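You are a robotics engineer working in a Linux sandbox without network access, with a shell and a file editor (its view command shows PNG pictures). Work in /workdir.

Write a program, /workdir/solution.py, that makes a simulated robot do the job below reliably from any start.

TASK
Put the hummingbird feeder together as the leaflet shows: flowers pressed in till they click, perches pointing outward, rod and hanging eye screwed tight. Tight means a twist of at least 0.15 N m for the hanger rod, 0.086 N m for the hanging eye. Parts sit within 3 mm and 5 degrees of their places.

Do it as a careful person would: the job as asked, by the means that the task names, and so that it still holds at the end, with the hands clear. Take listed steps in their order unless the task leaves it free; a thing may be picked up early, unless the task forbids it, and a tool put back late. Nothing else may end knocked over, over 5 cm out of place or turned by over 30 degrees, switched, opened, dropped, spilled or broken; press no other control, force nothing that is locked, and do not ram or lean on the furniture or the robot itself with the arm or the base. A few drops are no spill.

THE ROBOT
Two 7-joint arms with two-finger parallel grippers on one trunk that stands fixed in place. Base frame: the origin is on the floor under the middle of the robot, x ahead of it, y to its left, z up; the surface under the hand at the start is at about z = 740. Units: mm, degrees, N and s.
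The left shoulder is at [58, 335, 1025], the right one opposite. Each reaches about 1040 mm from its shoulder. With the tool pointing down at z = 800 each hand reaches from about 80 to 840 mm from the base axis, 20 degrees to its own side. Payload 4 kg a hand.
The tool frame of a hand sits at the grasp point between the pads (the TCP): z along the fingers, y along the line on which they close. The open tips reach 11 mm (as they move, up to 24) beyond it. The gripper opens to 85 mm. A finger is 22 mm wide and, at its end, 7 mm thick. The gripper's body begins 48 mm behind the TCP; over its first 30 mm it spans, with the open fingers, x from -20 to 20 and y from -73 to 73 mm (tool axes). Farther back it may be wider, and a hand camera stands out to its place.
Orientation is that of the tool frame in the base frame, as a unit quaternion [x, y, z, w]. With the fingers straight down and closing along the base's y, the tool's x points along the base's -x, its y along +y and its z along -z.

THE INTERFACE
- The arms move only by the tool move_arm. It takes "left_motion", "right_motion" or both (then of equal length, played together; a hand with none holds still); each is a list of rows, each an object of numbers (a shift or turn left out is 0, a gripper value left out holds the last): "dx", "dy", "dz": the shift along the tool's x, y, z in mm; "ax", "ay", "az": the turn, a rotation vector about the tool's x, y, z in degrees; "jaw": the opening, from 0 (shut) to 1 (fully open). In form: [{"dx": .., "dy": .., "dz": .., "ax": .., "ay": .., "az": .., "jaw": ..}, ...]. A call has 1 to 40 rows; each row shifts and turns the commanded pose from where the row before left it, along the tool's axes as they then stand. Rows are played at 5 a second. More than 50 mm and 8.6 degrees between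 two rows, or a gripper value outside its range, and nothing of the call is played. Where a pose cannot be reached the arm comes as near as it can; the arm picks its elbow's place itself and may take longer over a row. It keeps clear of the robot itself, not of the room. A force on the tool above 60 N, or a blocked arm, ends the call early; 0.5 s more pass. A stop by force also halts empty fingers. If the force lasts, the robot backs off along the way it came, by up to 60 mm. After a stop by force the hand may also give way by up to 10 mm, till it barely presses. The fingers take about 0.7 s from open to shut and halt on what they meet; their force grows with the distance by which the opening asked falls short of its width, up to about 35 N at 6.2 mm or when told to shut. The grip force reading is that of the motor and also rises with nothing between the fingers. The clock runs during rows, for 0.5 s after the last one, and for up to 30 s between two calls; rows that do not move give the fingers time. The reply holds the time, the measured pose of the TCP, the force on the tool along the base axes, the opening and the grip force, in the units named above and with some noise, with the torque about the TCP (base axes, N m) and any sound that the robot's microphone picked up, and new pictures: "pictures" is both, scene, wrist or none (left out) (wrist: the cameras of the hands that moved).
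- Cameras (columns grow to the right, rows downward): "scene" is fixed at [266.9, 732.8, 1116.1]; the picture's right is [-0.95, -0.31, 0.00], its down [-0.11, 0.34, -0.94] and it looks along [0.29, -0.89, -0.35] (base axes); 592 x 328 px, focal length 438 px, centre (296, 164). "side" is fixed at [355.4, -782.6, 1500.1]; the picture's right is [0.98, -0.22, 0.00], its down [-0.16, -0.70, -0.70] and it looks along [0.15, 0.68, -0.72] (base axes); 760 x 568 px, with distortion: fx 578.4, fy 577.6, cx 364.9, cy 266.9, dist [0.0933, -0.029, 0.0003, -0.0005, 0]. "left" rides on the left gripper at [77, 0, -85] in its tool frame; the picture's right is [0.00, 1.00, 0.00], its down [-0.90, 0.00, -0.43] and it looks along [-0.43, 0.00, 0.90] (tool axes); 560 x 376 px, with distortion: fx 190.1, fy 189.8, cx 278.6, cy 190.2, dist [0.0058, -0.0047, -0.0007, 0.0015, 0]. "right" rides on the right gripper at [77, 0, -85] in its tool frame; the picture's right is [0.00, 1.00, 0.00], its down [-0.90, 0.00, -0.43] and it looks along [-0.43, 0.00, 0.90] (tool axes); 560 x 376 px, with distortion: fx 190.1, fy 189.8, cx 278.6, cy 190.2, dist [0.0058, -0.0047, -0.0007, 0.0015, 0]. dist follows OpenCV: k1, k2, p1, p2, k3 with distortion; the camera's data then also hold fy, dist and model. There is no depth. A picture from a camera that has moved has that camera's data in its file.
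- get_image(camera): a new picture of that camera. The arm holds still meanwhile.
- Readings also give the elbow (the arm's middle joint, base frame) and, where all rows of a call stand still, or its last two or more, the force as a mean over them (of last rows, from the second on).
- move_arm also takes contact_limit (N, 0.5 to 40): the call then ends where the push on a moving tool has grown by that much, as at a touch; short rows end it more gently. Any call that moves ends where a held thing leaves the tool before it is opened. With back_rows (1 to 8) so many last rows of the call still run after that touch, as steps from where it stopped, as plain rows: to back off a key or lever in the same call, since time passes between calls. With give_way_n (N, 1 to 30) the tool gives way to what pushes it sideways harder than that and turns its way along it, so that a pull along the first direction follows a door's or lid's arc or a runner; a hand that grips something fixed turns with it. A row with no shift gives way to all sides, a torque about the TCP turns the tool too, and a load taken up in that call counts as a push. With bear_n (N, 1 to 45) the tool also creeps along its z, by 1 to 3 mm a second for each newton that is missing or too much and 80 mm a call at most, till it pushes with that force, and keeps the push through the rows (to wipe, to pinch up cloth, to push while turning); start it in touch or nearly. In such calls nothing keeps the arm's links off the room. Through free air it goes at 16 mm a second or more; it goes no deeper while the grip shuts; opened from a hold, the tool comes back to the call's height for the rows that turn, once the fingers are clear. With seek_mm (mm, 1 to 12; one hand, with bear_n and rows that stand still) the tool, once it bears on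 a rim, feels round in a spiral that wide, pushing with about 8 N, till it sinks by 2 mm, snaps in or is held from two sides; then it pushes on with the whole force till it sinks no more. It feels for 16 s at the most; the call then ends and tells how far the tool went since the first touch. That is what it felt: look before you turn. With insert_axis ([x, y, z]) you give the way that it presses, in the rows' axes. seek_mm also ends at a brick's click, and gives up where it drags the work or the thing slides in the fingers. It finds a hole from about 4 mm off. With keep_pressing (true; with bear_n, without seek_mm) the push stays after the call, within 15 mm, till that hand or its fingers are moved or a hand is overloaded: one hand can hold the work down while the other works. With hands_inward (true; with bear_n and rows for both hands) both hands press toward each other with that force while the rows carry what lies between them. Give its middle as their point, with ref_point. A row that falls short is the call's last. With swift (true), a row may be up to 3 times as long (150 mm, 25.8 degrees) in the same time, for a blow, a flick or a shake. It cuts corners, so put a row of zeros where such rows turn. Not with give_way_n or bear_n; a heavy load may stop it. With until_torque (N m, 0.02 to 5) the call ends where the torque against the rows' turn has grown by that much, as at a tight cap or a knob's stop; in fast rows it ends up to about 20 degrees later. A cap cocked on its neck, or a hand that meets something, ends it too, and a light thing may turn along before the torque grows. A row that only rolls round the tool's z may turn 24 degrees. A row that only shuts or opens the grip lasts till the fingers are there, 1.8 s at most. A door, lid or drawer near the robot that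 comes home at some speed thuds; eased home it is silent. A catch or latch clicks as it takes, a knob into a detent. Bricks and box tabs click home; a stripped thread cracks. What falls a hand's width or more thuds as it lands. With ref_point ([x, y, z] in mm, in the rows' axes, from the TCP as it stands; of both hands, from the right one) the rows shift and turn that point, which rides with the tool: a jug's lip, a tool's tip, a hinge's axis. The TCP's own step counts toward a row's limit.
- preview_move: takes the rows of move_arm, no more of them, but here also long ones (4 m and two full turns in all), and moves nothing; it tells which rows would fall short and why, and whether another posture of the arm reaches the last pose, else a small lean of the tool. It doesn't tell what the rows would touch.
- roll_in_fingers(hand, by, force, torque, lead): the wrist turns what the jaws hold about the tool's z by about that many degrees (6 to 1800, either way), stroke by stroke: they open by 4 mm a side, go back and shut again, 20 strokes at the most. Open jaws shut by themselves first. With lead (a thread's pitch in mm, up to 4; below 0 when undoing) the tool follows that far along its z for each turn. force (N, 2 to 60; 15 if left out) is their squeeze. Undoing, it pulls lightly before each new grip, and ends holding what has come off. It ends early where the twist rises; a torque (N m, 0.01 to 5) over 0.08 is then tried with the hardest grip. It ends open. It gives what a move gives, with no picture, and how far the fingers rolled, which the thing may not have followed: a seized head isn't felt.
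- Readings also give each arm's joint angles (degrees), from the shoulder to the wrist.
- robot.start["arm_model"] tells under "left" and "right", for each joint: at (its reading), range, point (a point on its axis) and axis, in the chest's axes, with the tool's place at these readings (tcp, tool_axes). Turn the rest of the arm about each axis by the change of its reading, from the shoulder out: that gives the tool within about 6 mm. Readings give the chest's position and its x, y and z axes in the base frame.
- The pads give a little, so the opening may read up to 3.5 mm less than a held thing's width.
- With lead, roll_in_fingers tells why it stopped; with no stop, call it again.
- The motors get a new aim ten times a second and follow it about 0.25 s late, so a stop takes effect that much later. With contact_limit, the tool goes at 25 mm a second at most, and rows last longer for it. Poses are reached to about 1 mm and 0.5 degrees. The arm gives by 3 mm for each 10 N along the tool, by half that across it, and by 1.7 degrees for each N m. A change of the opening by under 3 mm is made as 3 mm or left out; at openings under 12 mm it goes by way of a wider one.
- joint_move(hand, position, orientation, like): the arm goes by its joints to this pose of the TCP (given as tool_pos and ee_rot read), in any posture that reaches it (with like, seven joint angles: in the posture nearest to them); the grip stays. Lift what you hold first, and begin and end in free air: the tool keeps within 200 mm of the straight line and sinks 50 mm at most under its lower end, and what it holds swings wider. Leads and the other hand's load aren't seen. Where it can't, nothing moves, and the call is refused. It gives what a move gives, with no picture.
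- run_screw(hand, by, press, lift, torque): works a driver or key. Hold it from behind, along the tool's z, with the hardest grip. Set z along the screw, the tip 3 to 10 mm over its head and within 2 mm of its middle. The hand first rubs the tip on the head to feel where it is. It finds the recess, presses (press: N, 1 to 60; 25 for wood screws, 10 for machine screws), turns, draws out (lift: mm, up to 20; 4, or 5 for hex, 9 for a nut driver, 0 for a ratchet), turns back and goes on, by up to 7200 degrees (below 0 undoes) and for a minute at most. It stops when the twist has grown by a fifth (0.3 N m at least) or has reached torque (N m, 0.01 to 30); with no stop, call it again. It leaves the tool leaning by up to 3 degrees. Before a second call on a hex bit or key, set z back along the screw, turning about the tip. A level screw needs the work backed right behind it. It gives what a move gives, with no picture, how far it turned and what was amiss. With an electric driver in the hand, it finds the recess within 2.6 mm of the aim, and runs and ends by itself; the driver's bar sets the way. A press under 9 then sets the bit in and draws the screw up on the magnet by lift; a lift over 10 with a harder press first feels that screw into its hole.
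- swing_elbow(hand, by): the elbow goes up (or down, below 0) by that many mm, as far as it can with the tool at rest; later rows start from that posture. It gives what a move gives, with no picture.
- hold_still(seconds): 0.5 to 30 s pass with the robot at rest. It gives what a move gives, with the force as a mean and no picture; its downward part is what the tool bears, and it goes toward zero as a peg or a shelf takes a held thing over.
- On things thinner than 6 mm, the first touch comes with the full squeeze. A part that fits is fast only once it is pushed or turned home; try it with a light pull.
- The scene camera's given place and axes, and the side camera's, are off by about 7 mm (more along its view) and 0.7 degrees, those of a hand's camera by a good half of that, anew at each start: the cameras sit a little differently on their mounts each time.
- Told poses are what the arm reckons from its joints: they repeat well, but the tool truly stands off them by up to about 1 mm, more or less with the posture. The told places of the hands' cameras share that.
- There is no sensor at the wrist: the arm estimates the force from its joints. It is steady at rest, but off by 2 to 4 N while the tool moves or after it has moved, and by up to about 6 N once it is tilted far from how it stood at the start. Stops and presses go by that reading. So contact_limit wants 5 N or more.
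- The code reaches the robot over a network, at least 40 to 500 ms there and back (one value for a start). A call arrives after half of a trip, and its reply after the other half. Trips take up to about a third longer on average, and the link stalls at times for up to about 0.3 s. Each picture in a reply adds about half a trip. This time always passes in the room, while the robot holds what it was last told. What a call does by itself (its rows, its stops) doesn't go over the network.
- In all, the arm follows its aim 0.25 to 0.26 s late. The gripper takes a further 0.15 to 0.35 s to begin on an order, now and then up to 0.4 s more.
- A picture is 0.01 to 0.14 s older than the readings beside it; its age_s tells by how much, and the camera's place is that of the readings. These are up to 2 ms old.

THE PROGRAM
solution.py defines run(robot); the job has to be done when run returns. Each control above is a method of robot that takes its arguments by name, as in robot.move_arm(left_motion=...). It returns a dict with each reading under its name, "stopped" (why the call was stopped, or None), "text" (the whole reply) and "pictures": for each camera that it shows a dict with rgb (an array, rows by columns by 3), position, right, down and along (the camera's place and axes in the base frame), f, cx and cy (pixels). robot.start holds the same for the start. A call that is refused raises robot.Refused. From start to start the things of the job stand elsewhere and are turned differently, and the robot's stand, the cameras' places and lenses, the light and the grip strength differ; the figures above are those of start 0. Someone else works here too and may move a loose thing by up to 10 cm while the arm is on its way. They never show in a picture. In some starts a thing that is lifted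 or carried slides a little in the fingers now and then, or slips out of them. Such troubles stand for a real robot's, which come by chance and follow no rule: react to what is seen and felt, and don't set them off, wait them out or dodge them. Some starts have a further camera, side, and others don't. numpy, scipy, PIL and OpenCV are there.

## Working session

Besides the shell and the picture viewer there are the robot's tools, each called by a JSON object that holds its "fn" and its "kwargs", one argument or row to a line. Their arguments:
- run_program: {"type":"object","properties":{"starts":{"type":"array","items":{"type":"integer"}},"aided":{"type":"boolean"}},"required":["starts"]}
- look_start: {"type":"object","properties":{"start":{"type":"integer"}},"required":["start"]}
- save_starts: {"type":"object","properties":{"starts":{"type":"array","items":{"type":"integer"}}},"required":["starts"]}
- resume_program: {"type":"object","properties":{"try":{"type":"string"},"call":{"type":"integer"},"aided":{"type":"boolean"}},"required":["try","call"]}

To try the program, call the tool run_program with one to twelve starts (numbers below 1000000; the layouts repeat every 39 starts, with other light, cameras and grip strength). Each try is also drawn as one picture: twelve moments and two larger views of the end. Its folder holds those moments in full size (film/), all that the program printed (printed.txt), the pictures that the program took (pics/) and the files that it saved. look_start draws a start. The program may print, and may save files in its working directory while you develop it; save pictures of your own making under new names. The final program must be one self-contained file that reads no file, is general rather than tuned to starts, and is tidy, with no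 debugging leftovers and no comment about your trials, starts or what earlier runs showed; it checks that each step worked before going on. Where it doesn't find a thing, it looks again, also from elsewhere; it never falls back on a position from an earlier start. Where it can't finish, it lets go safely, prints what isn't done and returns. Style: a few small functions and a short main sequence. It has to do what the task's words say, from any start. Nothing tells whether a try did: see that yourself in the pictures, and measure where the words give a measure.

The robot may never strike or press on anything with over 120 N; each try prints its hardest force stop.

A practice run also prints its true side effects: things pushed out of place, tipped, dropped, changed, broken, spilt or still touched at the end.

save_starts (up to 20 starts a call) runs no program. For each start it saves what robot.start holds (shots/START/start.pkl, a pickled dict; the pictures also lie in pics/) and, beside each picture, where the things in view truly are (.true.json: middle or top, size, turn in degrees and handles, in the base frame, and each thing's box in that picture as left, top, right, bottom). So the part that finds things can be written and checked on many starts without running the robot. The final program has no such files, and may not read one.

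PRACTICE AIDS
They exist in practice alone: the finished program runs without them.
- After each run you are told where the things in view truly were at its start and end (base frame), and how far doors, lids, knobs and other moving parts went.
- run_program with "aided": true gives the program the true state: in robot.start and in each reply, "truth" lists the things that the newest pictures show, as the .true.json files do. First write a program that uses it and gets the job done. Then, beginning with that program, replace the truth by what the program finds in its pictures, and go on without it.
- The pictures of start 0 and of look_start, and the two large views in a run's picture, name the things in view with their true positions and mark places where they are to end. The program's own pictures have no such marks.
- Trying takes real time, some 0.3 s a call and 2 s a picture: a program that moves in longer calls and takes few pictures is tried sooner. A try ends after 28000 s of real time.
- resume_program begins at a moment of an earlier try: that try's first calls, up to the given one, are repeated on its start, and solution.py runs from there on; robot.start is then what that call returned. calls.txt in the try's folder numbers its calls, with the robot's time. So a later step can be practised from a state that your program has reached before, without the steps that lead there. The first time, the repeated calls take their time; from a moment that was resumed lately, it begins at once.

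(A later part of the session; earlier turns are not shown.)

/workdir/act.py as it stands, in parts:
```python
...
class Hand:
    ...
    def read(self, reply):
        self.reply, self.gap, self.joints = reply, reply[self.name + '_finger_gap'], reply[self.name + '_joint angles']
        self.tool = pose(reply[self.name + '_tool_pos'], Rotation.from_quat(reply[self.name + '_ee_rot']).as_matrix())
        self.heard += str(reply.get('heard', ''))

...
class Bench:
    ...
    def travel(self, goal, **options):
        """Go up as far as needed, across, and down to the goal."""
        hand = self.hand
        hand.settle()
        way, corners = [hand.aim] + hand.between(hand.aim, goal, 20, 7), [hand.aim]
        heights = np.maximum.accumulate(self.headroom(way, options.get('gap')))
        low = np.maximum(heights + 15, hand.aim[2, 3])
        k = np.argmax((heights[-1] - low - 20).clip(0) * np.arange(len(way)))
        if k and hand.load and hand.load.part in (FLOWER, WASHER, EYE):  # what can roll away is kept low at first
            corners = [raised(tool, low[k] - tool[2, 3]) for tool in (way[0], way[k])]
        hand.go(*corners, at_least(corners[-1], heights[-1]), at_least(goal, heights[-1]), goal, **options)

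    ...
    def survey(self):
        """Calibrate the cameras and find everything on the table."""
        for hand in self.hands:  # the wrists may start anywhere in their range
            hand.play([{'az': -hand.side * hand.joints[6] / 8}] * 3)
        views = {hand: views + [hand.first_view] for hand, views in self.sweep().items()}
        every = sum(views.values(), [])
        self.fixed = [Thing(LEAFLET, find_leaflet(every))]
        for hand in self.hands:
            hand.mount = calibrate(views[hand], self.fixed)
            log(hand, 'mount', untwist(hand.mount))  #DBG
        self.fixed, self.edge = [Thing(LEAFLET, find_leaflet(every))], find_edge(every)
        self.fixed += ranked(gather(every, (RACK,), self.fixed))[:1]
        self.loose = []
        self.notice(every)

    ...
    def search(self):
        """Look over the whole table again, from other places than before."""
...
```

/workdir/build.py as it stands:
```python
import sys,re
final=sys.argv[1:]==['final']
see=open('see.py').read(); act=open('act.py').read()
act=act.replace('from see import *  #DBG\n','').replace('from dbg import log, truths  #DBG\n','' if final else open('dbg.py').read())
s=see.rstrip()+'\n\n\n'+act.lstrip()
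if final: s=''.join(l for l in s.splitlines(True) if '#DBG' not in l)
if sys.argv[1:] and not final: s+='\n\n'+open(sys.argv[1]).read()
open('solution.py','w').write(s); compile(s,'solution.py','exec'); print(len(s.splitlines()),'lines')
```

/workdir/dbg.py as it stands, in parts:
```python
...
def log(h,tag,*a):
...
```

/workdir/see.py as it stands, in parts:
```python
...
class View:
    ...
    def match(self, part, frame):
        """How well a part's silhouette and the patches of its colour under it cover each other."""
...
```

View /workdir/runs/036_start145/film.png

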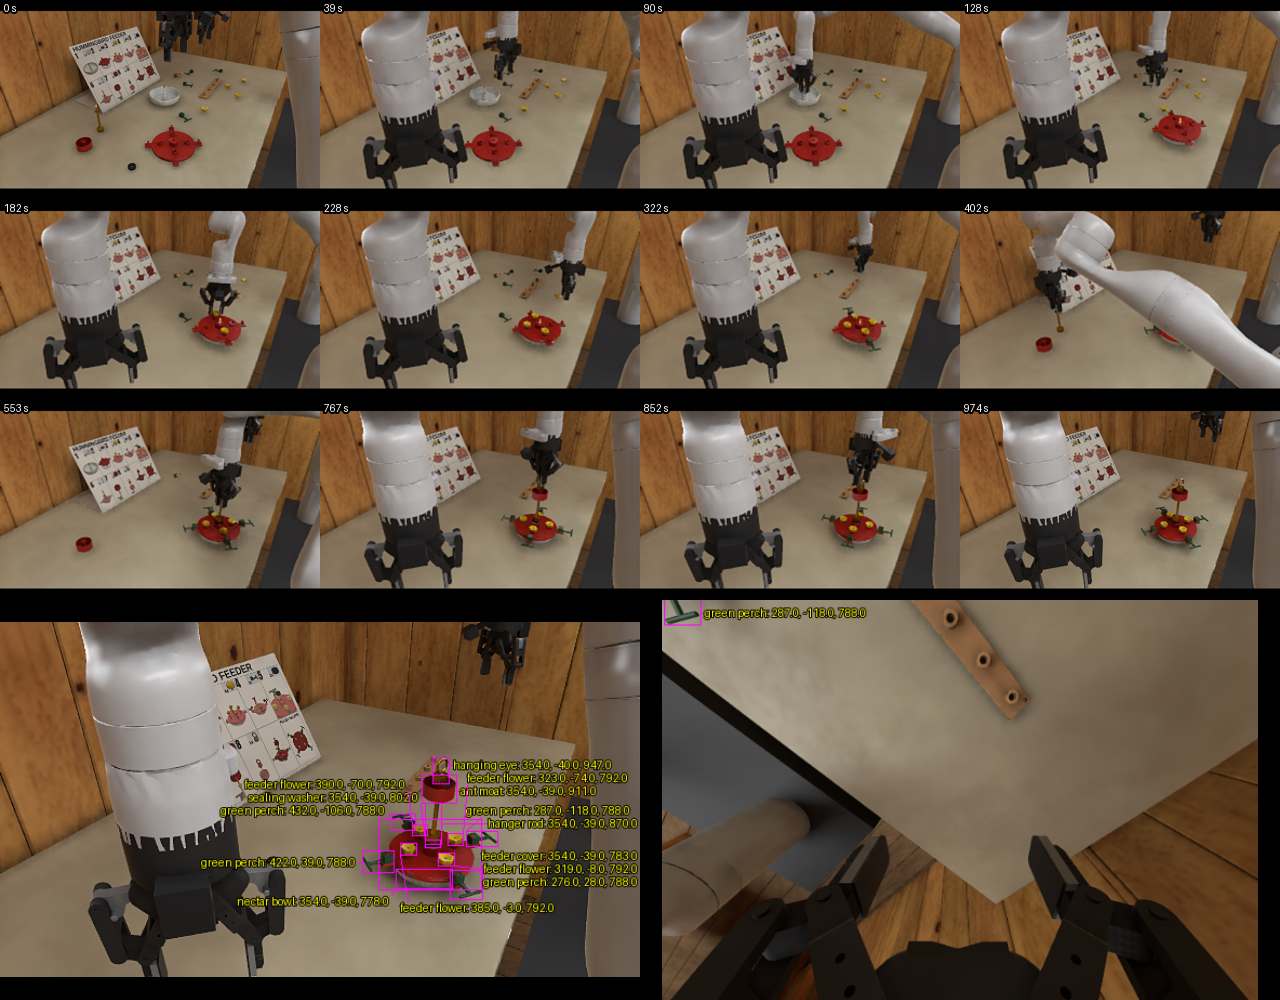

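```bash
cd /workdir && cat > t33.py <<'E'
import sys,re
for r in sys.argv[1:]:
    L=open(f'runs/{r}/log.txt').read().splitlines()
    tz=lambda l: float(re.search(r'Tz=(\S+)',l).group(1))
    i=max(k for k,l in enumerate(L) if "'bear_n': 30" in l)
    j=max(k for k,l in enumerate(L) if re.match(r'\S+ \w eye ',l))
    e=[tz(l) for l in L[j-40:j] if ' play 8 ' in l]
    print(r,'rod: before',tz(L[i]),'after stroke',tz(L[i+1]),'| eye',e[-8:])
E
python t33.py 036_start{50,140,145,125,152,157}; grep -n "bear_n': 30" -A8 runs/036_start140/log.txt | cut -c1-330
```

```text
036_start50 rod: before -0.03 after stroke 0.19 | eye [0.01, 0.06, -0.15, 0.17, 0.07, 0.08, 0.27, 0.25]
036_start140 rod: before 0.09 after stroke 0.21 | eye [0.12, -0.09, 0.1, -0.14, 0.05, 0.24, 0.49, 0.17]
036_start145 rod: before 0.04 after stroke 0.43 | eye [-0.08, -0.23, -0.14, 0.11, -0.07, -0.21, 0.2, -0.01]
036_start125 rod: before 0.19 after stroke 0.39 | eye [0.19, 0.33, 0.1, 0.27, 0.14, 0.06, 0.52, 0.32]
036_start152 rod: before -0.07 after stroke 0.25 | eye [0.18, 0.05, 0.27, 0.24, 0.15, 0.24, 0.46, 0.39]
036_start157 rod: before -0.03 after stroke 0.1 | eye [0.16, 0.12, 0.13, 0.25, 0.13, 0.17, 0.1, 0.53]
446:[585.7|917] l play 3 {'bear_n': 30} [ 0.03  0.37  0.2  -0.27  0.02  0.  ] p=[550.   28.2 886.3] roll=293 gap=17.8 F=[-6.3, 4.3, 26.6] Tz=0.09 q7=-72.2   TRUE cover [550.0, 29.0, 783.0] y88.0 t0 perch [1.0, -1.0, 0.0, 1.0] rod[550.0, 28.0, 870.0]y-43.0
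447-[589.3|923] l play 15 {} [ 2.88 -1.6  -8.08 -0.5   0.77 -0.77] p=[553.1  29.3 886.4] roll=203 gap=17.0 F=[-0.2, 6.0, 26.1] Tz=0.21 q7=13.7  
448-[590.2|924] l play 2 {} [ 0.05  0.3   8.8   0.11 -0.01  0.34] p=[553.1  29.  886.6] roll=203 gap=17.0 F=[1.5, 3.9, 10.1] Tz=-0.11 q7=13.9  
449-[591.8|927] l play 1 {} [ 0.05 -0.31 -0.1  -0.23  0.02  0.11] p=[553.2  29.3 886.7] roll=202 gap=38.1 F=[0.5, 1.4, 1.1] Tz=-0.16 q7=14.0  
450-[593.0|928] l play 3 {'swift': True} [-3.08  1.19  7.4   0.32 -1.06  0.66] p=[550.   28.3 900.2] roll=202 gap=38.1 F=[0.3, 1.2, 0.5] Tz=0.0 q7=13.0  
451-[594.3|930] l play 4 {'swift': True, 'pictures': 'wrist'} [ 0.48  0.23 -0.2  -0.08  0.14 -0.21] p=[549.3  27.4 906.7] roll=180 gap=38.1 F=[1.2, 3.0, -0.1] Tz=-0.03 q7=33.7  
452-[594.3|930] l refit [3.04 1.56 0.   0.   0.   2.68] 1.00 [552.26  28.91] -6.42 TRUE cover [552.0, 29.0, 783.0] y83.0 t0 perch [1.0, 0.0, 1.0, 1.0] rod[553.0, 29.0, 870.0]y-62.0
453-[595.7|931] l play 3 {'swift': True} [ 0.19  0.6   0.2  -0.09 -0.01 -0.14] p=[552.1  28.3 904.3] roll=180 gap=38.1 F=[-0.7, 1.4, 1.5] Tz=0.05 q7=33.7  
454-[595.7|932] l plan cost 2.5 left moat[588.6 460.1 740. ] y-0 t0 s0.90 w53.8 hc0.0 lean 0 roll 176 -> [552.  29. 896.] t0 seat MID [589. 460. 755.] TRUTH [([589.0, 460.0, 755.0], -85.0, 0)]
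```

```bash
cd /workdir && cat > t34.py <<'E'
import sys,re,glob,numpy as np
tz=lambda l: float(re.search(r'Tz=(\S+)',l).group(1))
R=[];E=[];free=[]
for f in sorted(glob.glob('runs/0[23]*/log.txt')):
    L=open(f).read().splitlines()
    try:
        i=max(k for k,l in enumerate(L) if "'bear_n': 30" in l)
        j=max(k for k,l in enumerate(L) if re.match(r'\S+ \w eye ',l))
    except ValueError: continue
    if ' play 15 ' not in L[i+1] or ' play 8 ' not in L[j-1]: continue
    e=[tz(l) for l in L[j-70:j] if ' play 8 ' in l]
    b=[tz(L[k+1]) for k,l in enumerate(L[:i]) if "'bear_n': 14" in l]
    R.append((tz(L[i]),tz(L[i+1]),tz(L[i+2]),tz(L[i+3]),np.mean(b[:4]),b[-1])); E.append((np.mean(e[:-2]),e[-1]))
R=np.array(R);E=np.array(E)
np.set_printoptions(precision=3,suppress=True)
print(len(R),'rod: pressed-before, after, unpressed, open, free strokes, last 14N stroke',R.mean(0),R.std(0))
print('eye free, tight',E.mean(0),E.std(0),(E[:,1]-E[:,0]).mean(),(E[:,1]-E[:,0]).std())
E
python t34.py
```

```text
45 rod: pressed-before, after, unpressed, open, free strokes, last 14N stroke [ 0.027  0.35   0.106 -0.023  0.004  0.174] [0.12  0.127 0.133 0.114 0.091 0.1  ]
eye free, tight [0.019 0.222] [0.102 0.129] 0.20260185185185192 0.08228641758015463
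```

```bash
cd /workdir && cp see.py v/see_v8.py && cp act.py v/act_v8.py && python - <<'E'
s=open('act.py').read()
s=s.replace("# what can roll away is kept low at first","# what can roll away is carried low")
s=s.replace("for hand in self.hands:  # the wrists may start anywhere in their range","for hand in self.hands:  # away from the ends of the wrists' range")
open('act.py','w').write(s)
E
python build.py final && python - <<'E'
import ast,re,collections
s=open('solution.py').read(); t=ast.parse(s)
words=collections.Counter(re.findall(r'[A-Za-z_]\w*',s))
defs=set()
for n in ast.walk(t):
    if isinstance(n,(ast.FunctionDef,ast.ClassDef)): defs.add(n.name)
    if isinstance(n,(ast.Import,ast.ImportFrom)): defs|={a.asname or a.name for a in n.names}
    if isinstance(n,ast.Name) and isinstance(n.ctx,ast.Store): defs.add(n.id)
    if isinstance(n,ast.Attribute) and isinstance(n.ctx,ast.Store): defs.add(n.attr)
print('once only:',[d for d in defs if words[d]<2])
for f in ast.walk(t):
    if isinstance(f,ast.FunctionDef):
        st={n.id for n in ast.walk(f) if isinstance(n,ast.Name) and isinstance(n.ctx,ast.Store)}|{a.arg for a in f.args.args}
        ld={n.id for n in ast.walk(f) if isinstance(n,ast.Name) and isinstance(n.ctx,ast.Load)}
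        u=st-ld-{'_','self'}
        if u: print(f.name,'unused',u)
print('long lines',[k+1 for k,l in enumerate(s.splitlines()) if len(l)>120])
print('longest functions',sorted(((f.end_lineno-f.lineno+1,f.name) for f in ast.walk(t) if isinstance(f,ast.FunctionDef)),reverse=True)[:8])
print([l for l in s.splitlines() if re.search(r'truth|\blog\(self|\blog\(hand|\blog\(bench|open\(|DBG|pickle|print\(',l)])
E
sed -n 590,602p solution.py
```

```text
1484 lines
once only: []
leave unused {'seat'}
long lines []
longest functions [(31, 'insert'), (28, 'calibrate'), (26, 'detect'), (25, 'plan'), (25, 'fit'), (24, 'mount'), (23, 'play'), (23, 'outline')]
["                print(f'Trying again: {trouble}.')", "        print('The feeder is put together.')", "        print(f'Not done: {trouble}. Parts left:', ', '.join(step.part.name for step in todo) or 'none')"]
        misfit(six)
        column = np.median([pads_seen(view)[0] for view in views])
        seen = [(view, confirm([view], Thing(thing.part, shifted(thing.frame, view.cast(pixel, middle[2]) - middle))))
                for (view, thing), pixel, middle in zip(seen, pixels, middles)]
    return twist(six)


# ---------------------------------------------------------------- room to move

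def filled(pieces, spacing):
    """Points that fill convex pieces."""
    points = [np.concatenate(pieces)]
    for piece in pieces:
```

{"fn": "run_program", "kwargs": {
  "starts": [200,201,202,203,204,205,206,207,208,209,210,211]
}}

```text
start 200: the program ran to its end; ended at 1232 s after 449 calls; force stops 0; side effects: none; picture: runs/037_start200/film.png
truly, at the start (base frame, mm): nectar bowl middle [581.0, -185.0, 778.0], turned -109.0 degrees; feeder cover middle [447.0, 32.0, 754.0], turned 156.0 degrees; green perch middle [480.0, -504.0, 748.0], turned -36.0 degrees; green perch middle [429.0, -335.0, 748.0], turned 99.0 degrees; green perch middle [738.0, -249.0, 748.0], turned 37.0 degrees; green perch middle [675.0, -558.0, 748.0], turned -33.0 degrees; sealing washer middle [590.0, 293.0, 744.0], turned -57.0 degrees; ant moat middle [687.0, 189.0, 755.0], turned 136.0 degrees; feeder flower middle [726.0, -494.0, 750.0], turned -177.0 degrees; feeder flower middle [427.0, -216.0, 750.0], turned -82.0 degrees; feeder flower middle [601.0, -563.0, 750.0], turned -39.0 degrees; feeder flower middle [743.0, -574.0, 750.0], turned -76.0 degrees; hanger rod middle [608.0, 234.0, 804.0], turned -126.0 degrees; hanging eye middle [656.0, -343.0, 752.0], turned 147.0 degrees
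truly, at the end (base frame, mm): nectar bowl middle [361.0, 214.0, 778.0], turned 158.0 degrees; feeder cover middle [361.0, 215.0, 783.0], turned 57.0 degrees; green perch middle [261.0, 194.0, 788.0], turned -169.0 degrees; green perch middle [341.0, 315.0, 788.0], turned 102.0 degrees; green perch middle [462.0, 236.0, 788.0], turned 12.0 degrees; green perch middle [383.0, 114.0, 788.0], turned -79.0 degrees; sealing washer middle [362.0, 215.0, 802.0], turned 147.0 degrees; ant moat middle [362.0, 214.0, 911.0], turned 78.0 degrees; feeder flower middle [407.0, 224.0, 792.0], turned 147.0 degrees; feeder flower middle [315.0, 205.0, 792.0], turned -141.0 degrees; feeder flower middle [352.0, 261.0, 792.0], turned 126.0 degrees; feeder flower middle [371.0, 169.0, 792.0], turned -140.0 degrees; hanger rod middle [361.0, 214.0, 870.0], turned 99.0 degrees; hanging eye middle [361.0, 215.0, 947.0], turned -96.0 degrees
Trying again: a part slipped out of the fingers.
Trying again: a part slipped out of the fingers.
Trying again: a perch does not point outward.
Trying again: the fingers met something beside the perch.
The feeder is put together.

start 201: the program ran to its end; ended at 966 s after 376 calls; force stops 0; side effects: none; picture: runs/037_start201/film.png
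truly, at the start (base frame, mm): nectar bowl middle [587.0, 29.0, 778.0], turned -96.0 degrees; feeder cover middle [376.0, 114.0, 754.0], turned 144.0 degrees; green perch middle [650.0, 193.0, 748.0], turned 103.0 degrees; green perch middle [573.0, -150.0, 748.0], turned 142.0 degrees; green perch middle [395.0, -88.0, 748.0], turned -114.0 degrees; green perch middle [539.0, -469.0, 748.0], turned -160.0 degrees; sealing washer middle [380.0, 288.0, 744.0], turned -162.0 degrees; ant moat middle [464.0, 334.0, 755.0], turned -46.0 degrees; feeder flower middle [747.0, 23.0, 750.0], turned -130.0 degrees; feeder flower middle [477.0, -264.0, 758.0], turned -168.0 degrees; feeder flower middle [663.0, -121.0, 750.0], turned 78.0 degrees; feeder flower middle [384.0, -390.0, 750.0], turned 37.0 degrees; hanger rod middle [669.0, 310.0, 804.0], turned -112.0 degrees; hanging eye middle [746.0, -261.0, 752.0], turned 55.0 degrees
truly, at the end (base frame, mm): nectar bowl middle [561.0, 24.0, 778.0], turned 139.0 degrees; feeder cover middle [561.0, 25.0, 783.0], turned 23.0 degrees; green perch middle [657.0, -14.0, 788.0], turned -20.0 degrees; green perch middle [600.0, 120.0, 788.0], turned 69.0 degrees; green perch middle [465.0, 63.0, 788.0], turned 159.0 degrees; green perch middle [523.0, -71.0, 788.0], turned -110.0 degrees; sealing washer middle [561.0, 25.0, 802.0], turned 44.0 degrees; ant moat middle [562.0, 25.0, 911.0], turned -136.0 degrees; feeder flower middle [579.0, 68.0, 792.0], turned 91.0 degrees; feeder flower middle [543.0, -19.0, 792.0], turned 133.0 degrees; feeder flower middle [518.0, 42.0, 792.0], turned -17.0 degrees; feeder flower middle [605.0, 7.0, 792.0], turned -30.0 degrees; hanger rod middle [561.0, 24.0, 870.0], turned -80.0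 degrees; hanging eye middle [561.0, 24.0, 947.0], turned -9.0 degrees
The feeder is put together.

start 202: the program ran to its end; ended at 1018 s after 440 calls; force stops 0; side effects: none; picture: runs/037_start202/film.png
truly, at the start (base frame, mm): nectar bowl middle [703.0, 53.0, 778.0], turned -71.0 degrees; feeder cover middle [501.0, 185.0, 754.0], turned 94.0 degrees; green perch middle [433.0, 20.0, 748.0], turned 175.0 degrees; green perch middle [691.0, -143.0, 748.0], turned 120.0 degrees; green perch middle [621.0, -325.0, 748.0], turned 121.0 degrees; green perch middle [713.0, -225.0, 748.0], turned 48.0 degrees; sealing washer middle [655.0, 223.0, 744.0], turned -115.0 degrees; ant moat middle [532.0, 419.0, 755.0], turned -143.0 degrees; feeder flower middle [588.0, -397.0, 750.0], turned -162.0 degrees; feeder flower middle [707.0, -330.0, 750.0], turned -1.0 degrees; feeder flower middle [352.0, -111.0, 750.0], turned -44.0 degrees; feeder flower middle [483.0, -274.0, 750.0], turned -162.0 degrees; hanger rod middle [642.0, 303.0, 804.0], turned -73.0 degrees; hanging eye middle [622.0, -81.0, 752.0], turned 176.0 degrees
truly, at the end (base frame, mm): nectar bowl middle [424.0, 152.0, 778.0], turned -168.0 degrees; feeder cover middle [424.0, 152.0, 783.0], turned -9.0 degrees; green perch middle [508.0, 213.0, 788.0], turned 37.0 degrees; green perch middle [363.0, 235.0, 788.0], turned 127.0 degrees; green perch middle [485.0, 70.0, 788.0], turned -52.0 degrees; green perch middle [340.0, 92.0, 788.0], turned -147.0 degrees; sealing washer middle [424.0, 152.0, 802.0], turned 131.0 degrees; ant moat middle [425.0, 152.0, 911.0], turned 124.0 degrees; feeder flower middle [462.0, 180.0, 792.0], turned 161.0 degrees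; feeder flower middle [452.0, 114.0, 792.0], turned -50.0 degrees; feeder flower middle [397.0, 190.0, 792.0], turned -110.0 degrees; feeder flower middle [386.0, 125.0, 792.0], turned -65.0 degrees; hanger rod middle [424.0, 152.0, 870.0], turned -18.0 degrees; hanging eye middle [424.0, 152.0, 947.0], turned 177.0 degrees
Trying again: the fingers missed the flower.
Trying again: found no way to take the eye.
The feeder is put together.

start 203: the program ran to its end; ended at 899 s after 381 calls; force stops 0; side effects: none; picture: runs/037_start203/film.png
truly, at the start (base frame, mm): nectar bowl middle [534.0, -82.0, 778.0], turned 125.0 degrees; feeder cover middle [806.0, 162.0, 754.0], turned -69.0 degrees; green perch middle [760.0, -357.0, 748.0], turned 176.0 degrees; green perch middle [879.0, -50.0, 748.0], turned -168.0 degrees; green perch middle [750.0, -213.0, 748.0], turned -145.0 degrees; green perch middle [741.0, -428.0, 748.0], turned 173.0 degrees; sealing washer middle [665.0, 66.0, 744.0], turned 48.0 degrees; ant moat middle [625.0, 148.0, 755.0], turned -103.0 degrees; feeder flower middle [699.0, -120.0, 750.0], turned 106.0 degrees; feeder flower middle [425.0, -399.0, 750.0], turned 135.0 degrees; feeder flower middle [677.0, 11.0, 750.0], turned -108.0 degrees; feeder flower middle [879.0, -354.0, 750.0], turned 74.0 degrees; hanger rod middle [722.0, 356.0, 804.0], turned -74.0 degrees; hanging eye middle [728.0, -298.0, 752.0], turned -99.0 degrees
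truly, at the end (base frame, mm): nectar bowl middle [562.0, -61.0, 778.0], turned 2.0 degrees; feeder cover middle [562.0, -61.0, 783.0], turned 143.0 degrees; green perch middle [664.0, -46.0, 788.0], turned 9.0 degrees; green perch middle [577.0, -163.0, 788.0], turned -81.0 degrees; green perch middle [460.0, -76.0, 788.0], turned -170.0 degrees; green perch middle [547.0, 41.0, 788.0], turned 100.0 degrees; sealing washer middle [563.0, -61.0, 802.0], turned -91.0 degrees; ant moat middle [562.0, -62.0, 911.0], turned -178.0 degrees; feeder flower middle [609.0, -54.0, 792.0], turned -4.0 degrees; feeder flower middle [516.0, -67.0, 792.0], turned 48.0 degrees; feeder flower middle [556.0, -14.0, 792.0], turned 121.0 degrees; feeder flower middle [569.0, -107.0, 792.0], turned 6.0 degrees; hanger rod middle [562.0, -61.0, 870.0], turned -50.0 degrees; hanging eye middle [562.0, -61.0, 947.0], turned -129.0 degrees
Trying again: a part slipped out of the fingers.
The feeder is put together.

start 204: the program ran to its end; ended at 908 s after 375 calls; force stops 0; side effects: none; picture: runs/037_start204/film.png
truly, at the start (base frame, mm): nectar bowl middle [415.0, 68.0, 778.0], turned 29.0 degrees; feeder cover middle [613.0, 243.0, 754.0], turned 88.0 degrees; green perch middle [690.0, 8.0, 748.0], turned 8.0 degrees; green perch middle [619.0, -331.0, 748.0], turned 97.0 degrees; green perch middle [371.0, -166.0, 748.0], turned -136.0 degrees; green perch middle [740.0, -358.0, 748.0], turned 95.0 degrees; sealing washer middle [453.0, 304.0, 744.0], turned 163.0 degrees; ant moat middle [354.0, 288.0, 755.0], turned -84.0 degrees; feeder flower middle [496.0, -443.0, 750.0], turned -66.0 degrees; feeder flower middle [726.0, -72.0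, 750.0], turned -175.0 degrees; feeder flower middle [388.0, -361.0, 750.0], turned 26.0 degrees; feeder flower middle [741.0, -145.0, 750.0], turned 17.0 degrees; hanger rod middle [669.0, 380.0, 804.0], turned -63.0 degrees; hanging eye middle [559.0, 37.0, 752.0], turned 47.0 degrees
truly, at the end (base frame, mm): nectar bowl middle [393.0, 95.0, 778.0], turned -89.0 degrees; feeder cover middle [393.0, 95.0, 783.0], turned -62.0 degrees; green perch middle [364.0, -4.0, 788.0], turned -104.0 degrees; green perch middle [423.0, 194.0, 788.0], turned 76.0 degrees; green perch middle [294.0, 124.0, 788.0], turned 166.0 degrees; green perch middle [492.0, 65.0, 788.0], turned -14.0 degrees; sealing washer middle [393.0, 95.0, 802.0], turned 5.0 degrees; ant moat middle [393.0, 95.0, 911.0], turned -161.0 degrees; feeder flower middle [348.0, 109.0, 792.0], turned -119.0 degrees; feeder flower middle [379.0, 50.0, 792.0], turned 98.0 degrees; feeder flower middle [438.0, 81.0, 792.0], turned -27.0 degrees; feeder flower middle [407.0, 140.0, 792.0], turned -65.0 degrees; hanger rod middle [393.0, 95.0, 870.0], turned -49.0 degrees; hanging eye middle [393.0, 96.0, 947.0], turned -105.0 degrees
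The feeder is put together.

start 205: the program ran to its end; ended at 929 s after 378 calls; force stops 0; side effects: none; picture: runs/037_start205/film.png
truly, at the start (base frame, mm): nectar bowl middle [511.0, -29.0, 778.0], turned 87.0 degrees; feeder cover middle [566.0, 250.0, 754.0], turned -65.0 degrees; green perch middle [760.0, 96.0, 748.0], turned 146.0 degrees; green perch middle [451.0, -343.0, 748.0], turned 90.0 degrees; green perch middle [651.0, -309.0, 748.0], turned 83.0 degrees; green perch middle [485.0, -428.0, 748.0], turned -137.0 degrees; sealing washer middle [562.0, 78.0, 744.0], turned 118.0 degrees; ant moat middle [754.0, 439.0, 755.0], turned -52.0 degrees; feeder flower middle [481.0, -149.0, 750.0], turned 168.0 degrees; feeder flower middle [622.0, -108.0, 750.0], turned -119.0 degrees; feeder flower middle [723.0, -447.0, 750.0], turned -44.0 degrees; feeder flower middle [722.0, -75.0, 750.0], turned 72.0 degrees; hanger rod middle [826.0, 315.0, 804.0], turned -64.0 degrees; hanging eye middle [677.0, 107.0, 752.0], turned 62.0 degrees
truly, at the end (base frame, mm): nectar bowl middle [449.0, 3.0, 778.0], turned -13.0 degrees; feeder cover middle [449.0, 3.0, 783.0], turned 147.0 degrees; green perch middle [427.0, 104.0, 788.0], turned 104.0 degrees; green perch middle [472.0, -97.0, 788.0], turned -75.0 degrees; green perch middle [550.0, 26.0, 788.0], turned 15.0 degrees; green perch middle [349.0, -18.0, 788.0], turned -167.0 degrees; sealing washer middle [449.0, 4.0, 802.0], turned 1.0 degrees; ant moat middle [450.0, 3.0, 911.0], turned -149.0 degrees; feeder flower middle [440.0, 49.0, 792.0], turned 60.0 degrees; feeder flower middle [495.0, 13.0, 792.0], turned 152.0 degrees; feeder flower middle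 [404.0, -6.0, 792.0], turned -177.0 degrees; feeder flower middle [459.0, -43.0, 792.0], turned 35.0 degrees; hanger rod middle [449.0, 3.0, 870.0], turned 159.0 degrees; hanging eye middle [450.0, 3.0, 947.0], turned 163.0 degrees
The feeder is put together.

start 206: the program ran to its end; ended at 553 s after 231 calls; force stops 10, the hardest at 71 N; side effects: hf rod is still touched; picture: runs/037_start206/film.png
truly, at the start (base frame, mm): nectar bowl middle [591.0, -42.0, 778.0], turned -175.0 degrees; feeder cover middle [641.0, 173.0, 754.0], turned 178.0 degrees; green perch middle [308.0, -323.0, 748.0], turned -179.0 degrees; green perch middle [781.0, -252.0, 748.0], turned -174.0 degrees; green perch middle [762.0, -318.0, 748.0], turned 175.0 degrees; green perch middle [456.0, -42.0, 748.0], turned -63.0 degrees; sealing washer middle [489.0, 373.0, 744.0], turned -36.0 degrees; ant moat middle [404.0, 128.0, 755.0], turned 26.0 degrees; feeder flower middle [691.0, -302.0, 750.0], turned -148.0 degrees; feeder flower middle [701.0, -75.0, 750.0], turned 167.0 degrees; feeder flower middle [474.0, -115.0, 750.0], turned -51.0 degrees; feeder flower middle [606.0, -443.0, 750.0], turned -53.0 degrees; hanger rod middle [702.0, 335.0, 804.0], turned -79.0 degrees; hanging eye middle [559.0, -305.0, 752.0], turned -101.0 degrees
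truly, at the end (base frame, mm): nectar bowl middle [382.0, 481.0, 838.0], turned 78.0 degrees; feeder cover middle [382.0, 481.0, 843.0], turned 42.0 degrees; green perch middle [377.0, 378.0, 848.0], turned -93.0 degrees; green perch middle [387.0, 584.0, 847.0], turned 86.0 degrees; green perch middle [279.0, 486.0, 846.0], turned 177.0 degrees; green perch middle [485.0, 476.0, 849.0], turned -2.0 degrees; sealing washer middle [382.0, 481.0, 861.0], turned 171.0 degrees; ant moat middle [404.0, 128.0, 755.0], turned 26.0 degrees; feeder flower middle [335.0, 483.0, 851.0], turned 124.0 degrees; feeder flower middle [384.0, 528.0, 851.0], turned 116.0 degrees; feeder flower middle [429.0, 479.0, 852.0], turned -132.0 degrees; feeder flower middle [380.0, 434.0, 852.0], turned -54.0 degrees; hanger rod middle [380.0, 481.0, 936.0], turned -1.0 degrees; hanging eye middle [559.0, -305.0, 752.0], turned -101.0 degrees
Trying again: the perch did not go in.
Trying again: the rod did not go in.
Trying again: stopped in row 39 (left hand): the force on the tool passed its limit at 71 N (the readings are from after the stop); the commanded pose is now the measured one.
Trying again: stopped in row 4 (left hand): the force on the tool passed its limit at 68 N (the readings are from after the stop); the commanded pose is now the measured one.
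Trying again: stopped in row 4 (left hand): the force on the tool passed its limit at 67 N (the readings are from after the stop); the commanded pose is now the measured one.
Trying again: stopped in row 4 (left hand): the force on the tool passed its limit at 68 N (the readings are from after the stop); the commanded pose is now the measured one.
Trying again: stopped in row 4 (left hand): the force on the tool passed its limit at 68 N (the readings are from after the stop); the commanded pose is now the measured one.
Trying again: stopped in row 4 (left hand): the force on the tool passed its limit at 68 N (the readings are from after the stop); the commanded pose is now the measured one.
Trying again: stopped in row 4 (left hand): the force on the tool passed its limit at 68 N (the readings are from after the stop); the commanded pose is now the measured one.
Trying again: stopped in row 4 (left hand): the force on the tool passed its limit at 69 N (the readings are from after the stop); the commanded pose is now the measured one.
Not done: stopped in row 4 (left hand): the force on the tool passed its limit at 69 N (the readings are from after the stop); the commanded pose is now the measured one. Parts left: rod, moat, eye

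start 207: the program ran to its end; ended at 985 s after 432 calls; force stops 0; side effects: none; picture: runs/037_start207/film.png
truly, at the start (base frame, mm): nectar bowl middle [658.0, -54.0, 778.0], turned -173.0 degrees; feeder cover middle [652.0, 213.0, 754.0], turned -105.0 degrees; green perch middle [538.0, -54.0, 748.0], turned 75.0 degrees; green perch middle [429.0, -65.0, 748.0], turned -161.0 degrees; green perch middle [732.0, -282.0, 748.0], turned -80.0 degrees; green perch middle [412.0, -149.0, 748.0], turned 96.0 degrees; sealing washer middle [433.0, 339.0, 744.0], turned 33.0 degrees; ant moat middle [450.0, 232.0, 755.0], turned 26.0 degrees; feeder flower middle [660.0, -236.0, 750.0], turned 168.0 degrees; feeder flower middle [758.0, -350.0, 750.0], turned -146.0 degrees; feeder flower middle [604.0, -432.0, 750.0], turned 138.0 degrees; feeder flower middle [552.0, -421.0, 750.0], turned -74.0 degrees; hanger rod middle [594.0, 348.0, 804.0], turned -105.0 degrees; hanging eye middle [396.0, 33.0, 752.0], turned 9.0 degrees
truly, at the end (base frame, mm): nectar bowl middle [554.0, 79.0, 778.0], turned 95.0 degrees; feeder cover middle [554.0, 78.0, 783.0], turned 135.0 degrees; green perch middle [657.0, 79.0, 788.0], turned 2.0 degrees; green perch middle [554.0, 182.0, 788.0], turned 91.0 degrees; green perch middle [555.0, -25.0, 788.0], turned -88.0 degrees; green perch middle [451.0, 78.0, 788.0], turned -177.0 degrees; sealing washer middle [554.0, 79.0, 802.0], turned -116.0 degrees; ant moat middle [554.0, 78.0, 911.0], turned 25.0 degrees; feeder flower middle [554.0, 125.0, 792.0], turned 88.0 degrees; feeder flower middle [507.0, 78.0, 792.0], turned 154.0 degrees; feeder flower middle [601.0, 78.0, 792.0], turned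 131.0 degrees; feeder flower middle [554.0, 31.0, 792.0], turned -132.0 degrees; hanger rod middle [554.0, 79.0, 870.0], turned -61.0 degrees; hanging eye middle [555.0, 78.0, 947.0], turned 175.0 degrees
Trying again: the eye did not go in.
The feeder is put together.

start 208: the program ran to its end; ended at 930 s after 389 calls; force stops 0; side effects: none; picture: runs/037_start208/film.png
truly, at the start (base frame, mm): nectar bowl middle [604.0, -95.0, 778.0], turned -151.0 degrees; feeder cover middle [594.0, 147.0, 754.0], turned 111.0 degrees; green perch middle [409.0, -200.0, 748.0], turned -62.0 degrees; green perch middle [396.0, -372.0, 748.0], turned 123.0 degrees; green perch middle [787.0, -432.0, 748.0], turned -170.0 degrees; green perch middle [622.0, -352.0, 748.0], turned -109.0 degrees; sealing washer middle [381.0, 31.0, 744.0], turned -123.0 degrees; ant moat middle [435.0, 336.0, 755.0], turned -45.0 degrees; feeder flower middle [437.0, 3.0, 750.0], turned -41.0 degrees; feeder flower middle [755.0, -296.0, 750.0], turned -127.0 degrees; feeder flower middle [683.0, -313.0, 750.0], turned 164.0 degrees; feeder flower middle [618.0, -513.0, 750.0], turned -101.0 degrees; hanger rod middle [577.0, 355.0, 804.0], turned -88.0 degrees; hanging eye middle [622.0, -266.0, 752.0], turned -62.0 degrees; feeder leaflet middle [837.0, 13.0, 873.0], turned -91.0 degrees
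truly, at the end (base frame, mm): nectar bowl middle [391.0, 188.0, 778.0], turned 115.0 degrees; feeder cover middle [391.0, 188.0, 783.0], turned -31.0 degrees; green perch middle [365.0, 288.0, 788.0], turned 107.0 degrees; green perch middle [492.0, 214.0, 788.0], turned 14.0 degrees; green perch middle [417.0, 88.0, 788.0], turned -76.0 degrees; green perch middle [291.0, 162.0, 788.0], turned -163.0 degrees; sealing washer middle [392.0, 188.0, 802.0], turned 128.0 degrees; ant moat middle [391.0, 188.0, 911.0], turned -148.0 degrees; feeder flower middle [403.0, 143.0, 792.0], turned -164.0 degrees; feeder flower middle [380.0, 234.0, 792.0], turned 71.0 degrees; feeder flower middle [437.0, 200.0, 792.0], turned 113.0 degrees; feeder flower middle [346.0, 177.0, 792.0], turned -157.0 degrees; hanger rod middle [391.0, 188.0, 870.0], turned -85.0 degrees; hanging eye middle [391.0, 187.0, 947.0], turned 81.0 degrees
Trying again: a perch does not point outward.
The feeder is put together.

start 209: the program ran to its end; ended at 516 s after 245 calls; force stops 10, the hardest at 80 N; side effects: hf rod is still touched; picture: runs/037_start209/film.png
truly, at the start (base frame, mm): nectar bowl middle [624.0, -127.0, 778.0], turned -84.0 degrees; feeder cover middle [541.0, 99.0, 754.0], turned 116.0 degrees; green perch middle [484.0, -173.0, 748.0], turned 175.0 degrees; green perch middle [405.0, -482.0, 748.0], turned 77.0 degrees; green perch middle [615.0, -419.0, 748.0], turned 97.0 degrees; green perch middle [747.0, -304.0, 748.0], turned -152.0 degrees; sealing washer middle [672.0, 300.0, 744.0], turned -176.0 degrees; ant moat middle [778.0, 30.0, 755.0], turned 133.0 degrees; feeder flower middle [676.0, -326.0, 750.0], turned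 -155.0 degrees; feeder flower middle [606.0, -289.0, 750.0], turned -96.0 degrees; feeder flower middle [771.0, -190.0, 750.0], turned 49.0 degrees; feeder flower middle [489.0, -331.0, 750.0], turned 142.0 degrees; hanger rod middle [772.0, 221.0, 804.0], turned -58.0 degrees; hanging eye middle [769.0, -96.0, 752.0], turned -149.0 degrees
truly, at the end (base frame, mm): nectar bowl middle [378.0, 482.0, 840.0], turned -148.0 degrees; feeder cover middle [378.0, 482.0, 845.0], turned 30.0 degrees; green perch middle [404.0, 582.0, 852.0], turned 76.0 degrees; green perch middle [478.0, 457.0, 847.0], turned -13.0 degrees; green perch middle [279.0, 508.0, 852.0], turned 165.0 degrees; green perch middle [352.0, 382.0, 847.0], turned -103.0 degrees; sealing washer middle [378.0, 481.0, 863.0], turned 50.0 degrees; ant moat middle [778.0, 30.0, 755.0], turned 133.0 degrees; feeder flower middle [333.0, 494.0, 855.0], turned 79.0 degrees; feeder flower middle [390.0, 527.0, 854.0], turned -142.0 degrees; feeder flower middle [424.0, 470.0, 852.0], turned -6.0 degrees; feeder flower middle [366.0, 436.0, 853.0], turned 84.0 degrees; hanger rod middle [380.0, 480.0, 938.0], turned -91.0 degrees; hanging eye middle [769.0, -96.0, 752.0], turned -149.0 degrees
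Trying again: the fingers missed the bowl.
Trying again: the washer did not go in.
Trying again: a part slipped out of the fingers.
Trying again: the rod did not go in.
Trying again: stopped in row 22 (left hand): the force on the tool passed its limit at 70 N (the readings are from after the stop); the commanded pose is now the measured one.
Trying again: stopped in row 3 (left hand): the force on the tool passed its limit at 67 N (the readings are from after the stop); the commanded pose is now the measured one.
Trying again: stopped in row 3 (left hand): the force on the tool passed its limit at 60 N (the readings are from after the stop); the commanded pose is now the measured one.
Trying again: stopped in row 3 (left hand): the force on the tool passed its limit at 77 N (the readings are from after the stop); the commanded pose is now the measured one.
Trying again: stopped in row 3 (left hand): the force on the tool passed its limit at 77 N (the readings are from after the stop); the commanded pose is now the measured one.
Trying again: stopped in row 3 (left hand): the force on the tool passed its limit at 68 N (the readings are from after the stop); the commanded pose is now the measured one.
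Trying again: stopped in row 3 (left hand): the force on the tool passed its limit at 76 N (the readings are from after the stop); the commanded pose is now the measured one.
Trying again: stopped in row 3 (left hand): the force on the tool passed its limit at 70 N (the readings are from after the stop); the commanded pose is now the measured one.
Not done: stopped in row 3 (left hand): the force on the tool passed its limit at 80 N (the readings are from after the stop); the commanded pose is now the measured one. Parts left: rod, moat, eye

start 210: the program ran to its end; ended at 1035 s after 396 calls; force stops 0; side effects: none; picture: runs/037_start210/film.png
truly, at the start (base frame, mm): nectar bowl middle [608.0, -132.0, 778.0], turned -93.0 degrees; feeder cover middle [663.0, 102.0, 754.0], turned 174.0 degrees; green perch middle [617.0, -313.0, 748.0], turned -138.0 degrees; green perch middle [724.0, -315.0, 748.0], turned 105.0 degrees; green perch middle [454.0, -175.0, 748.0], turned 20.0 degrees; green perch middle [653.0, -512.0, 748.0], turned 73.0 degrees; sealing washer middle [484.0, -11.0, 744.0], turned 138.0 degrees; ant moat middle [826.0, 33.0, 755.0], turned -121.0 degrees; feeder flower middle [464.0, -378.0, 750.0], turned -171.0 degrees; feeder flower middle [471.0, -112.0, 750.0], turned -87.0 degrees; feeder flower middle [668.0, -640.0, 750.0], turned -28.0 degrees; feeder flower middle [723.0, -401.0, 750.0], turned 69.0 degrees; hanger rod middle [660.0, 229.0, 804.0], turned -127.0 degrees; hanging eye middle [746.0, -83.0, 752.0], turned -106.0 degrees
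truly, at the end (base frame, mm): nectar bowl middle [483.0, 119.0, 778.0], turned 177.0 degrees; feeder cover middle [484.0, 119.0, 783.0], turned 50.0 degrees; green perch middle [381.0, 109.0, 788.0], turned -172.0 degrees; green perch middle [474.0, 222.0, 788.0], turned 98.0 degrees; green perch middle [586.0, 128.0, 788.0], turned 6.0 degrees; green perch middle [493.0, 16.0, 788.0], turned -83.0 degrees; sealing washer middle [483.0, 119.0, 802.0], turned 35.0 degrees; ant moat middle [484.0, 118.0, 911.0], turned -149.0 degrees; feeder flower middle [437.0, 115.0, 792.0], turned 140.0 degrees; feeder flower middle [480.0, 166.0, 792.0], turned 160.0 degrees; feeder flower middle [488.0, 72.0, 792.0], turned -9.0 degrees; feeder flower middle [530.0, 123.0, 792.0], turned 9.0 degrees; hanger rod middle [483.0, 119.0, 870.0], turned -165.0 degrees; hanging eye middle [483.0, 119.0, 947.0], turned -5.0 degrees
Trying again: a part slipped out of the fingers.
Trying again: a part slipped out of the fingers.
The feeder is put together.

start 211: the program ran to its end; ended at 841 s after 376 calls; force stops 0; side effects: none; picture: runs/037_start211/film.png
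truly, at the start (base frame, mm): nectar bowl middle [535.0, 10.0, 778.0], turned 89.0 degrees; feeder cover middle [516.0, 220.0, 754.0], turned -125.0 degrees; green perch middle [406.0, -87.0, 748.0], turned 60.0 degrees; green perch middle [817.0, -292.0, 748.0], turned -97.0 degrees; green perch middle [278.0, -233.0, 748.0], turned 68.0 degrees; green perch middle [575.0, -189.0, 748.0], turned 86.0 degrees; sealing washer middle [675.0, 93.0, 744.0], turned 92.0 degrees; ant moat middle [569.0, 418.0, 755.0], turned 63.0 degrees; feeder flower middle [729.0, -196.0, 750.0], turned 146.0 degrees; feeder flower middle [632.0, -197.0, 750.0], turned -145.0 degrees; feeder flower middle [361.0, -408.0, 750.0], turned 51.0 degrees; feeder flower middle [595.0, -330.0, 750.0], turned 130.0 degrees; hanger rod middle [760.0, 343.0, 804.0], turned -78.0 degrees; hanging eye middle [699.0, -104.0, 752.0], turned -36.0 degrees
truly, at the end (base frame, mm): nectar bowl middle [541.0, 20.0, 778.0], turned 2.0 degrees; feeder cover middle [542.0, 20.0, 783.0], turned 117.0 degrees; green perch middle [640.0, -10.0, 788.0], turned -15.0 degrees; green perch middle [511.0, -79.0, 788.0], turned -105.0 degrees; green perch middle [443.0, 50.0, 788.0], turned 165.0 degrees; green perch middle [572.0, 119.0, 788.0], turned 74.0 degrees; sealing washer middle [541.0, 21.0, 802.0], turned -25.0 degrees; ant moat middle [542.0, 21.0, 911.0], turned -28.0 degrees; feeder flower middle [556.0, 65.0, 792.0], turned 149.0 degrees; feeder flower middle [586.0, 6.0, 792.0], turned 146.0 degrees; feeder flower middle [527.0, -25.0, 792.0], turned -1.0 degrees; feeder flower middle [497.0, 34.0, 792.0], turned 70.0 degrees; hanger rod middle [541.0, 20.0, 870.0], turned -26.0 degrees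; hanging eye middle [542.0, 20.0, 947.0], turned 170.0 degrees
The feeder is put together.
```

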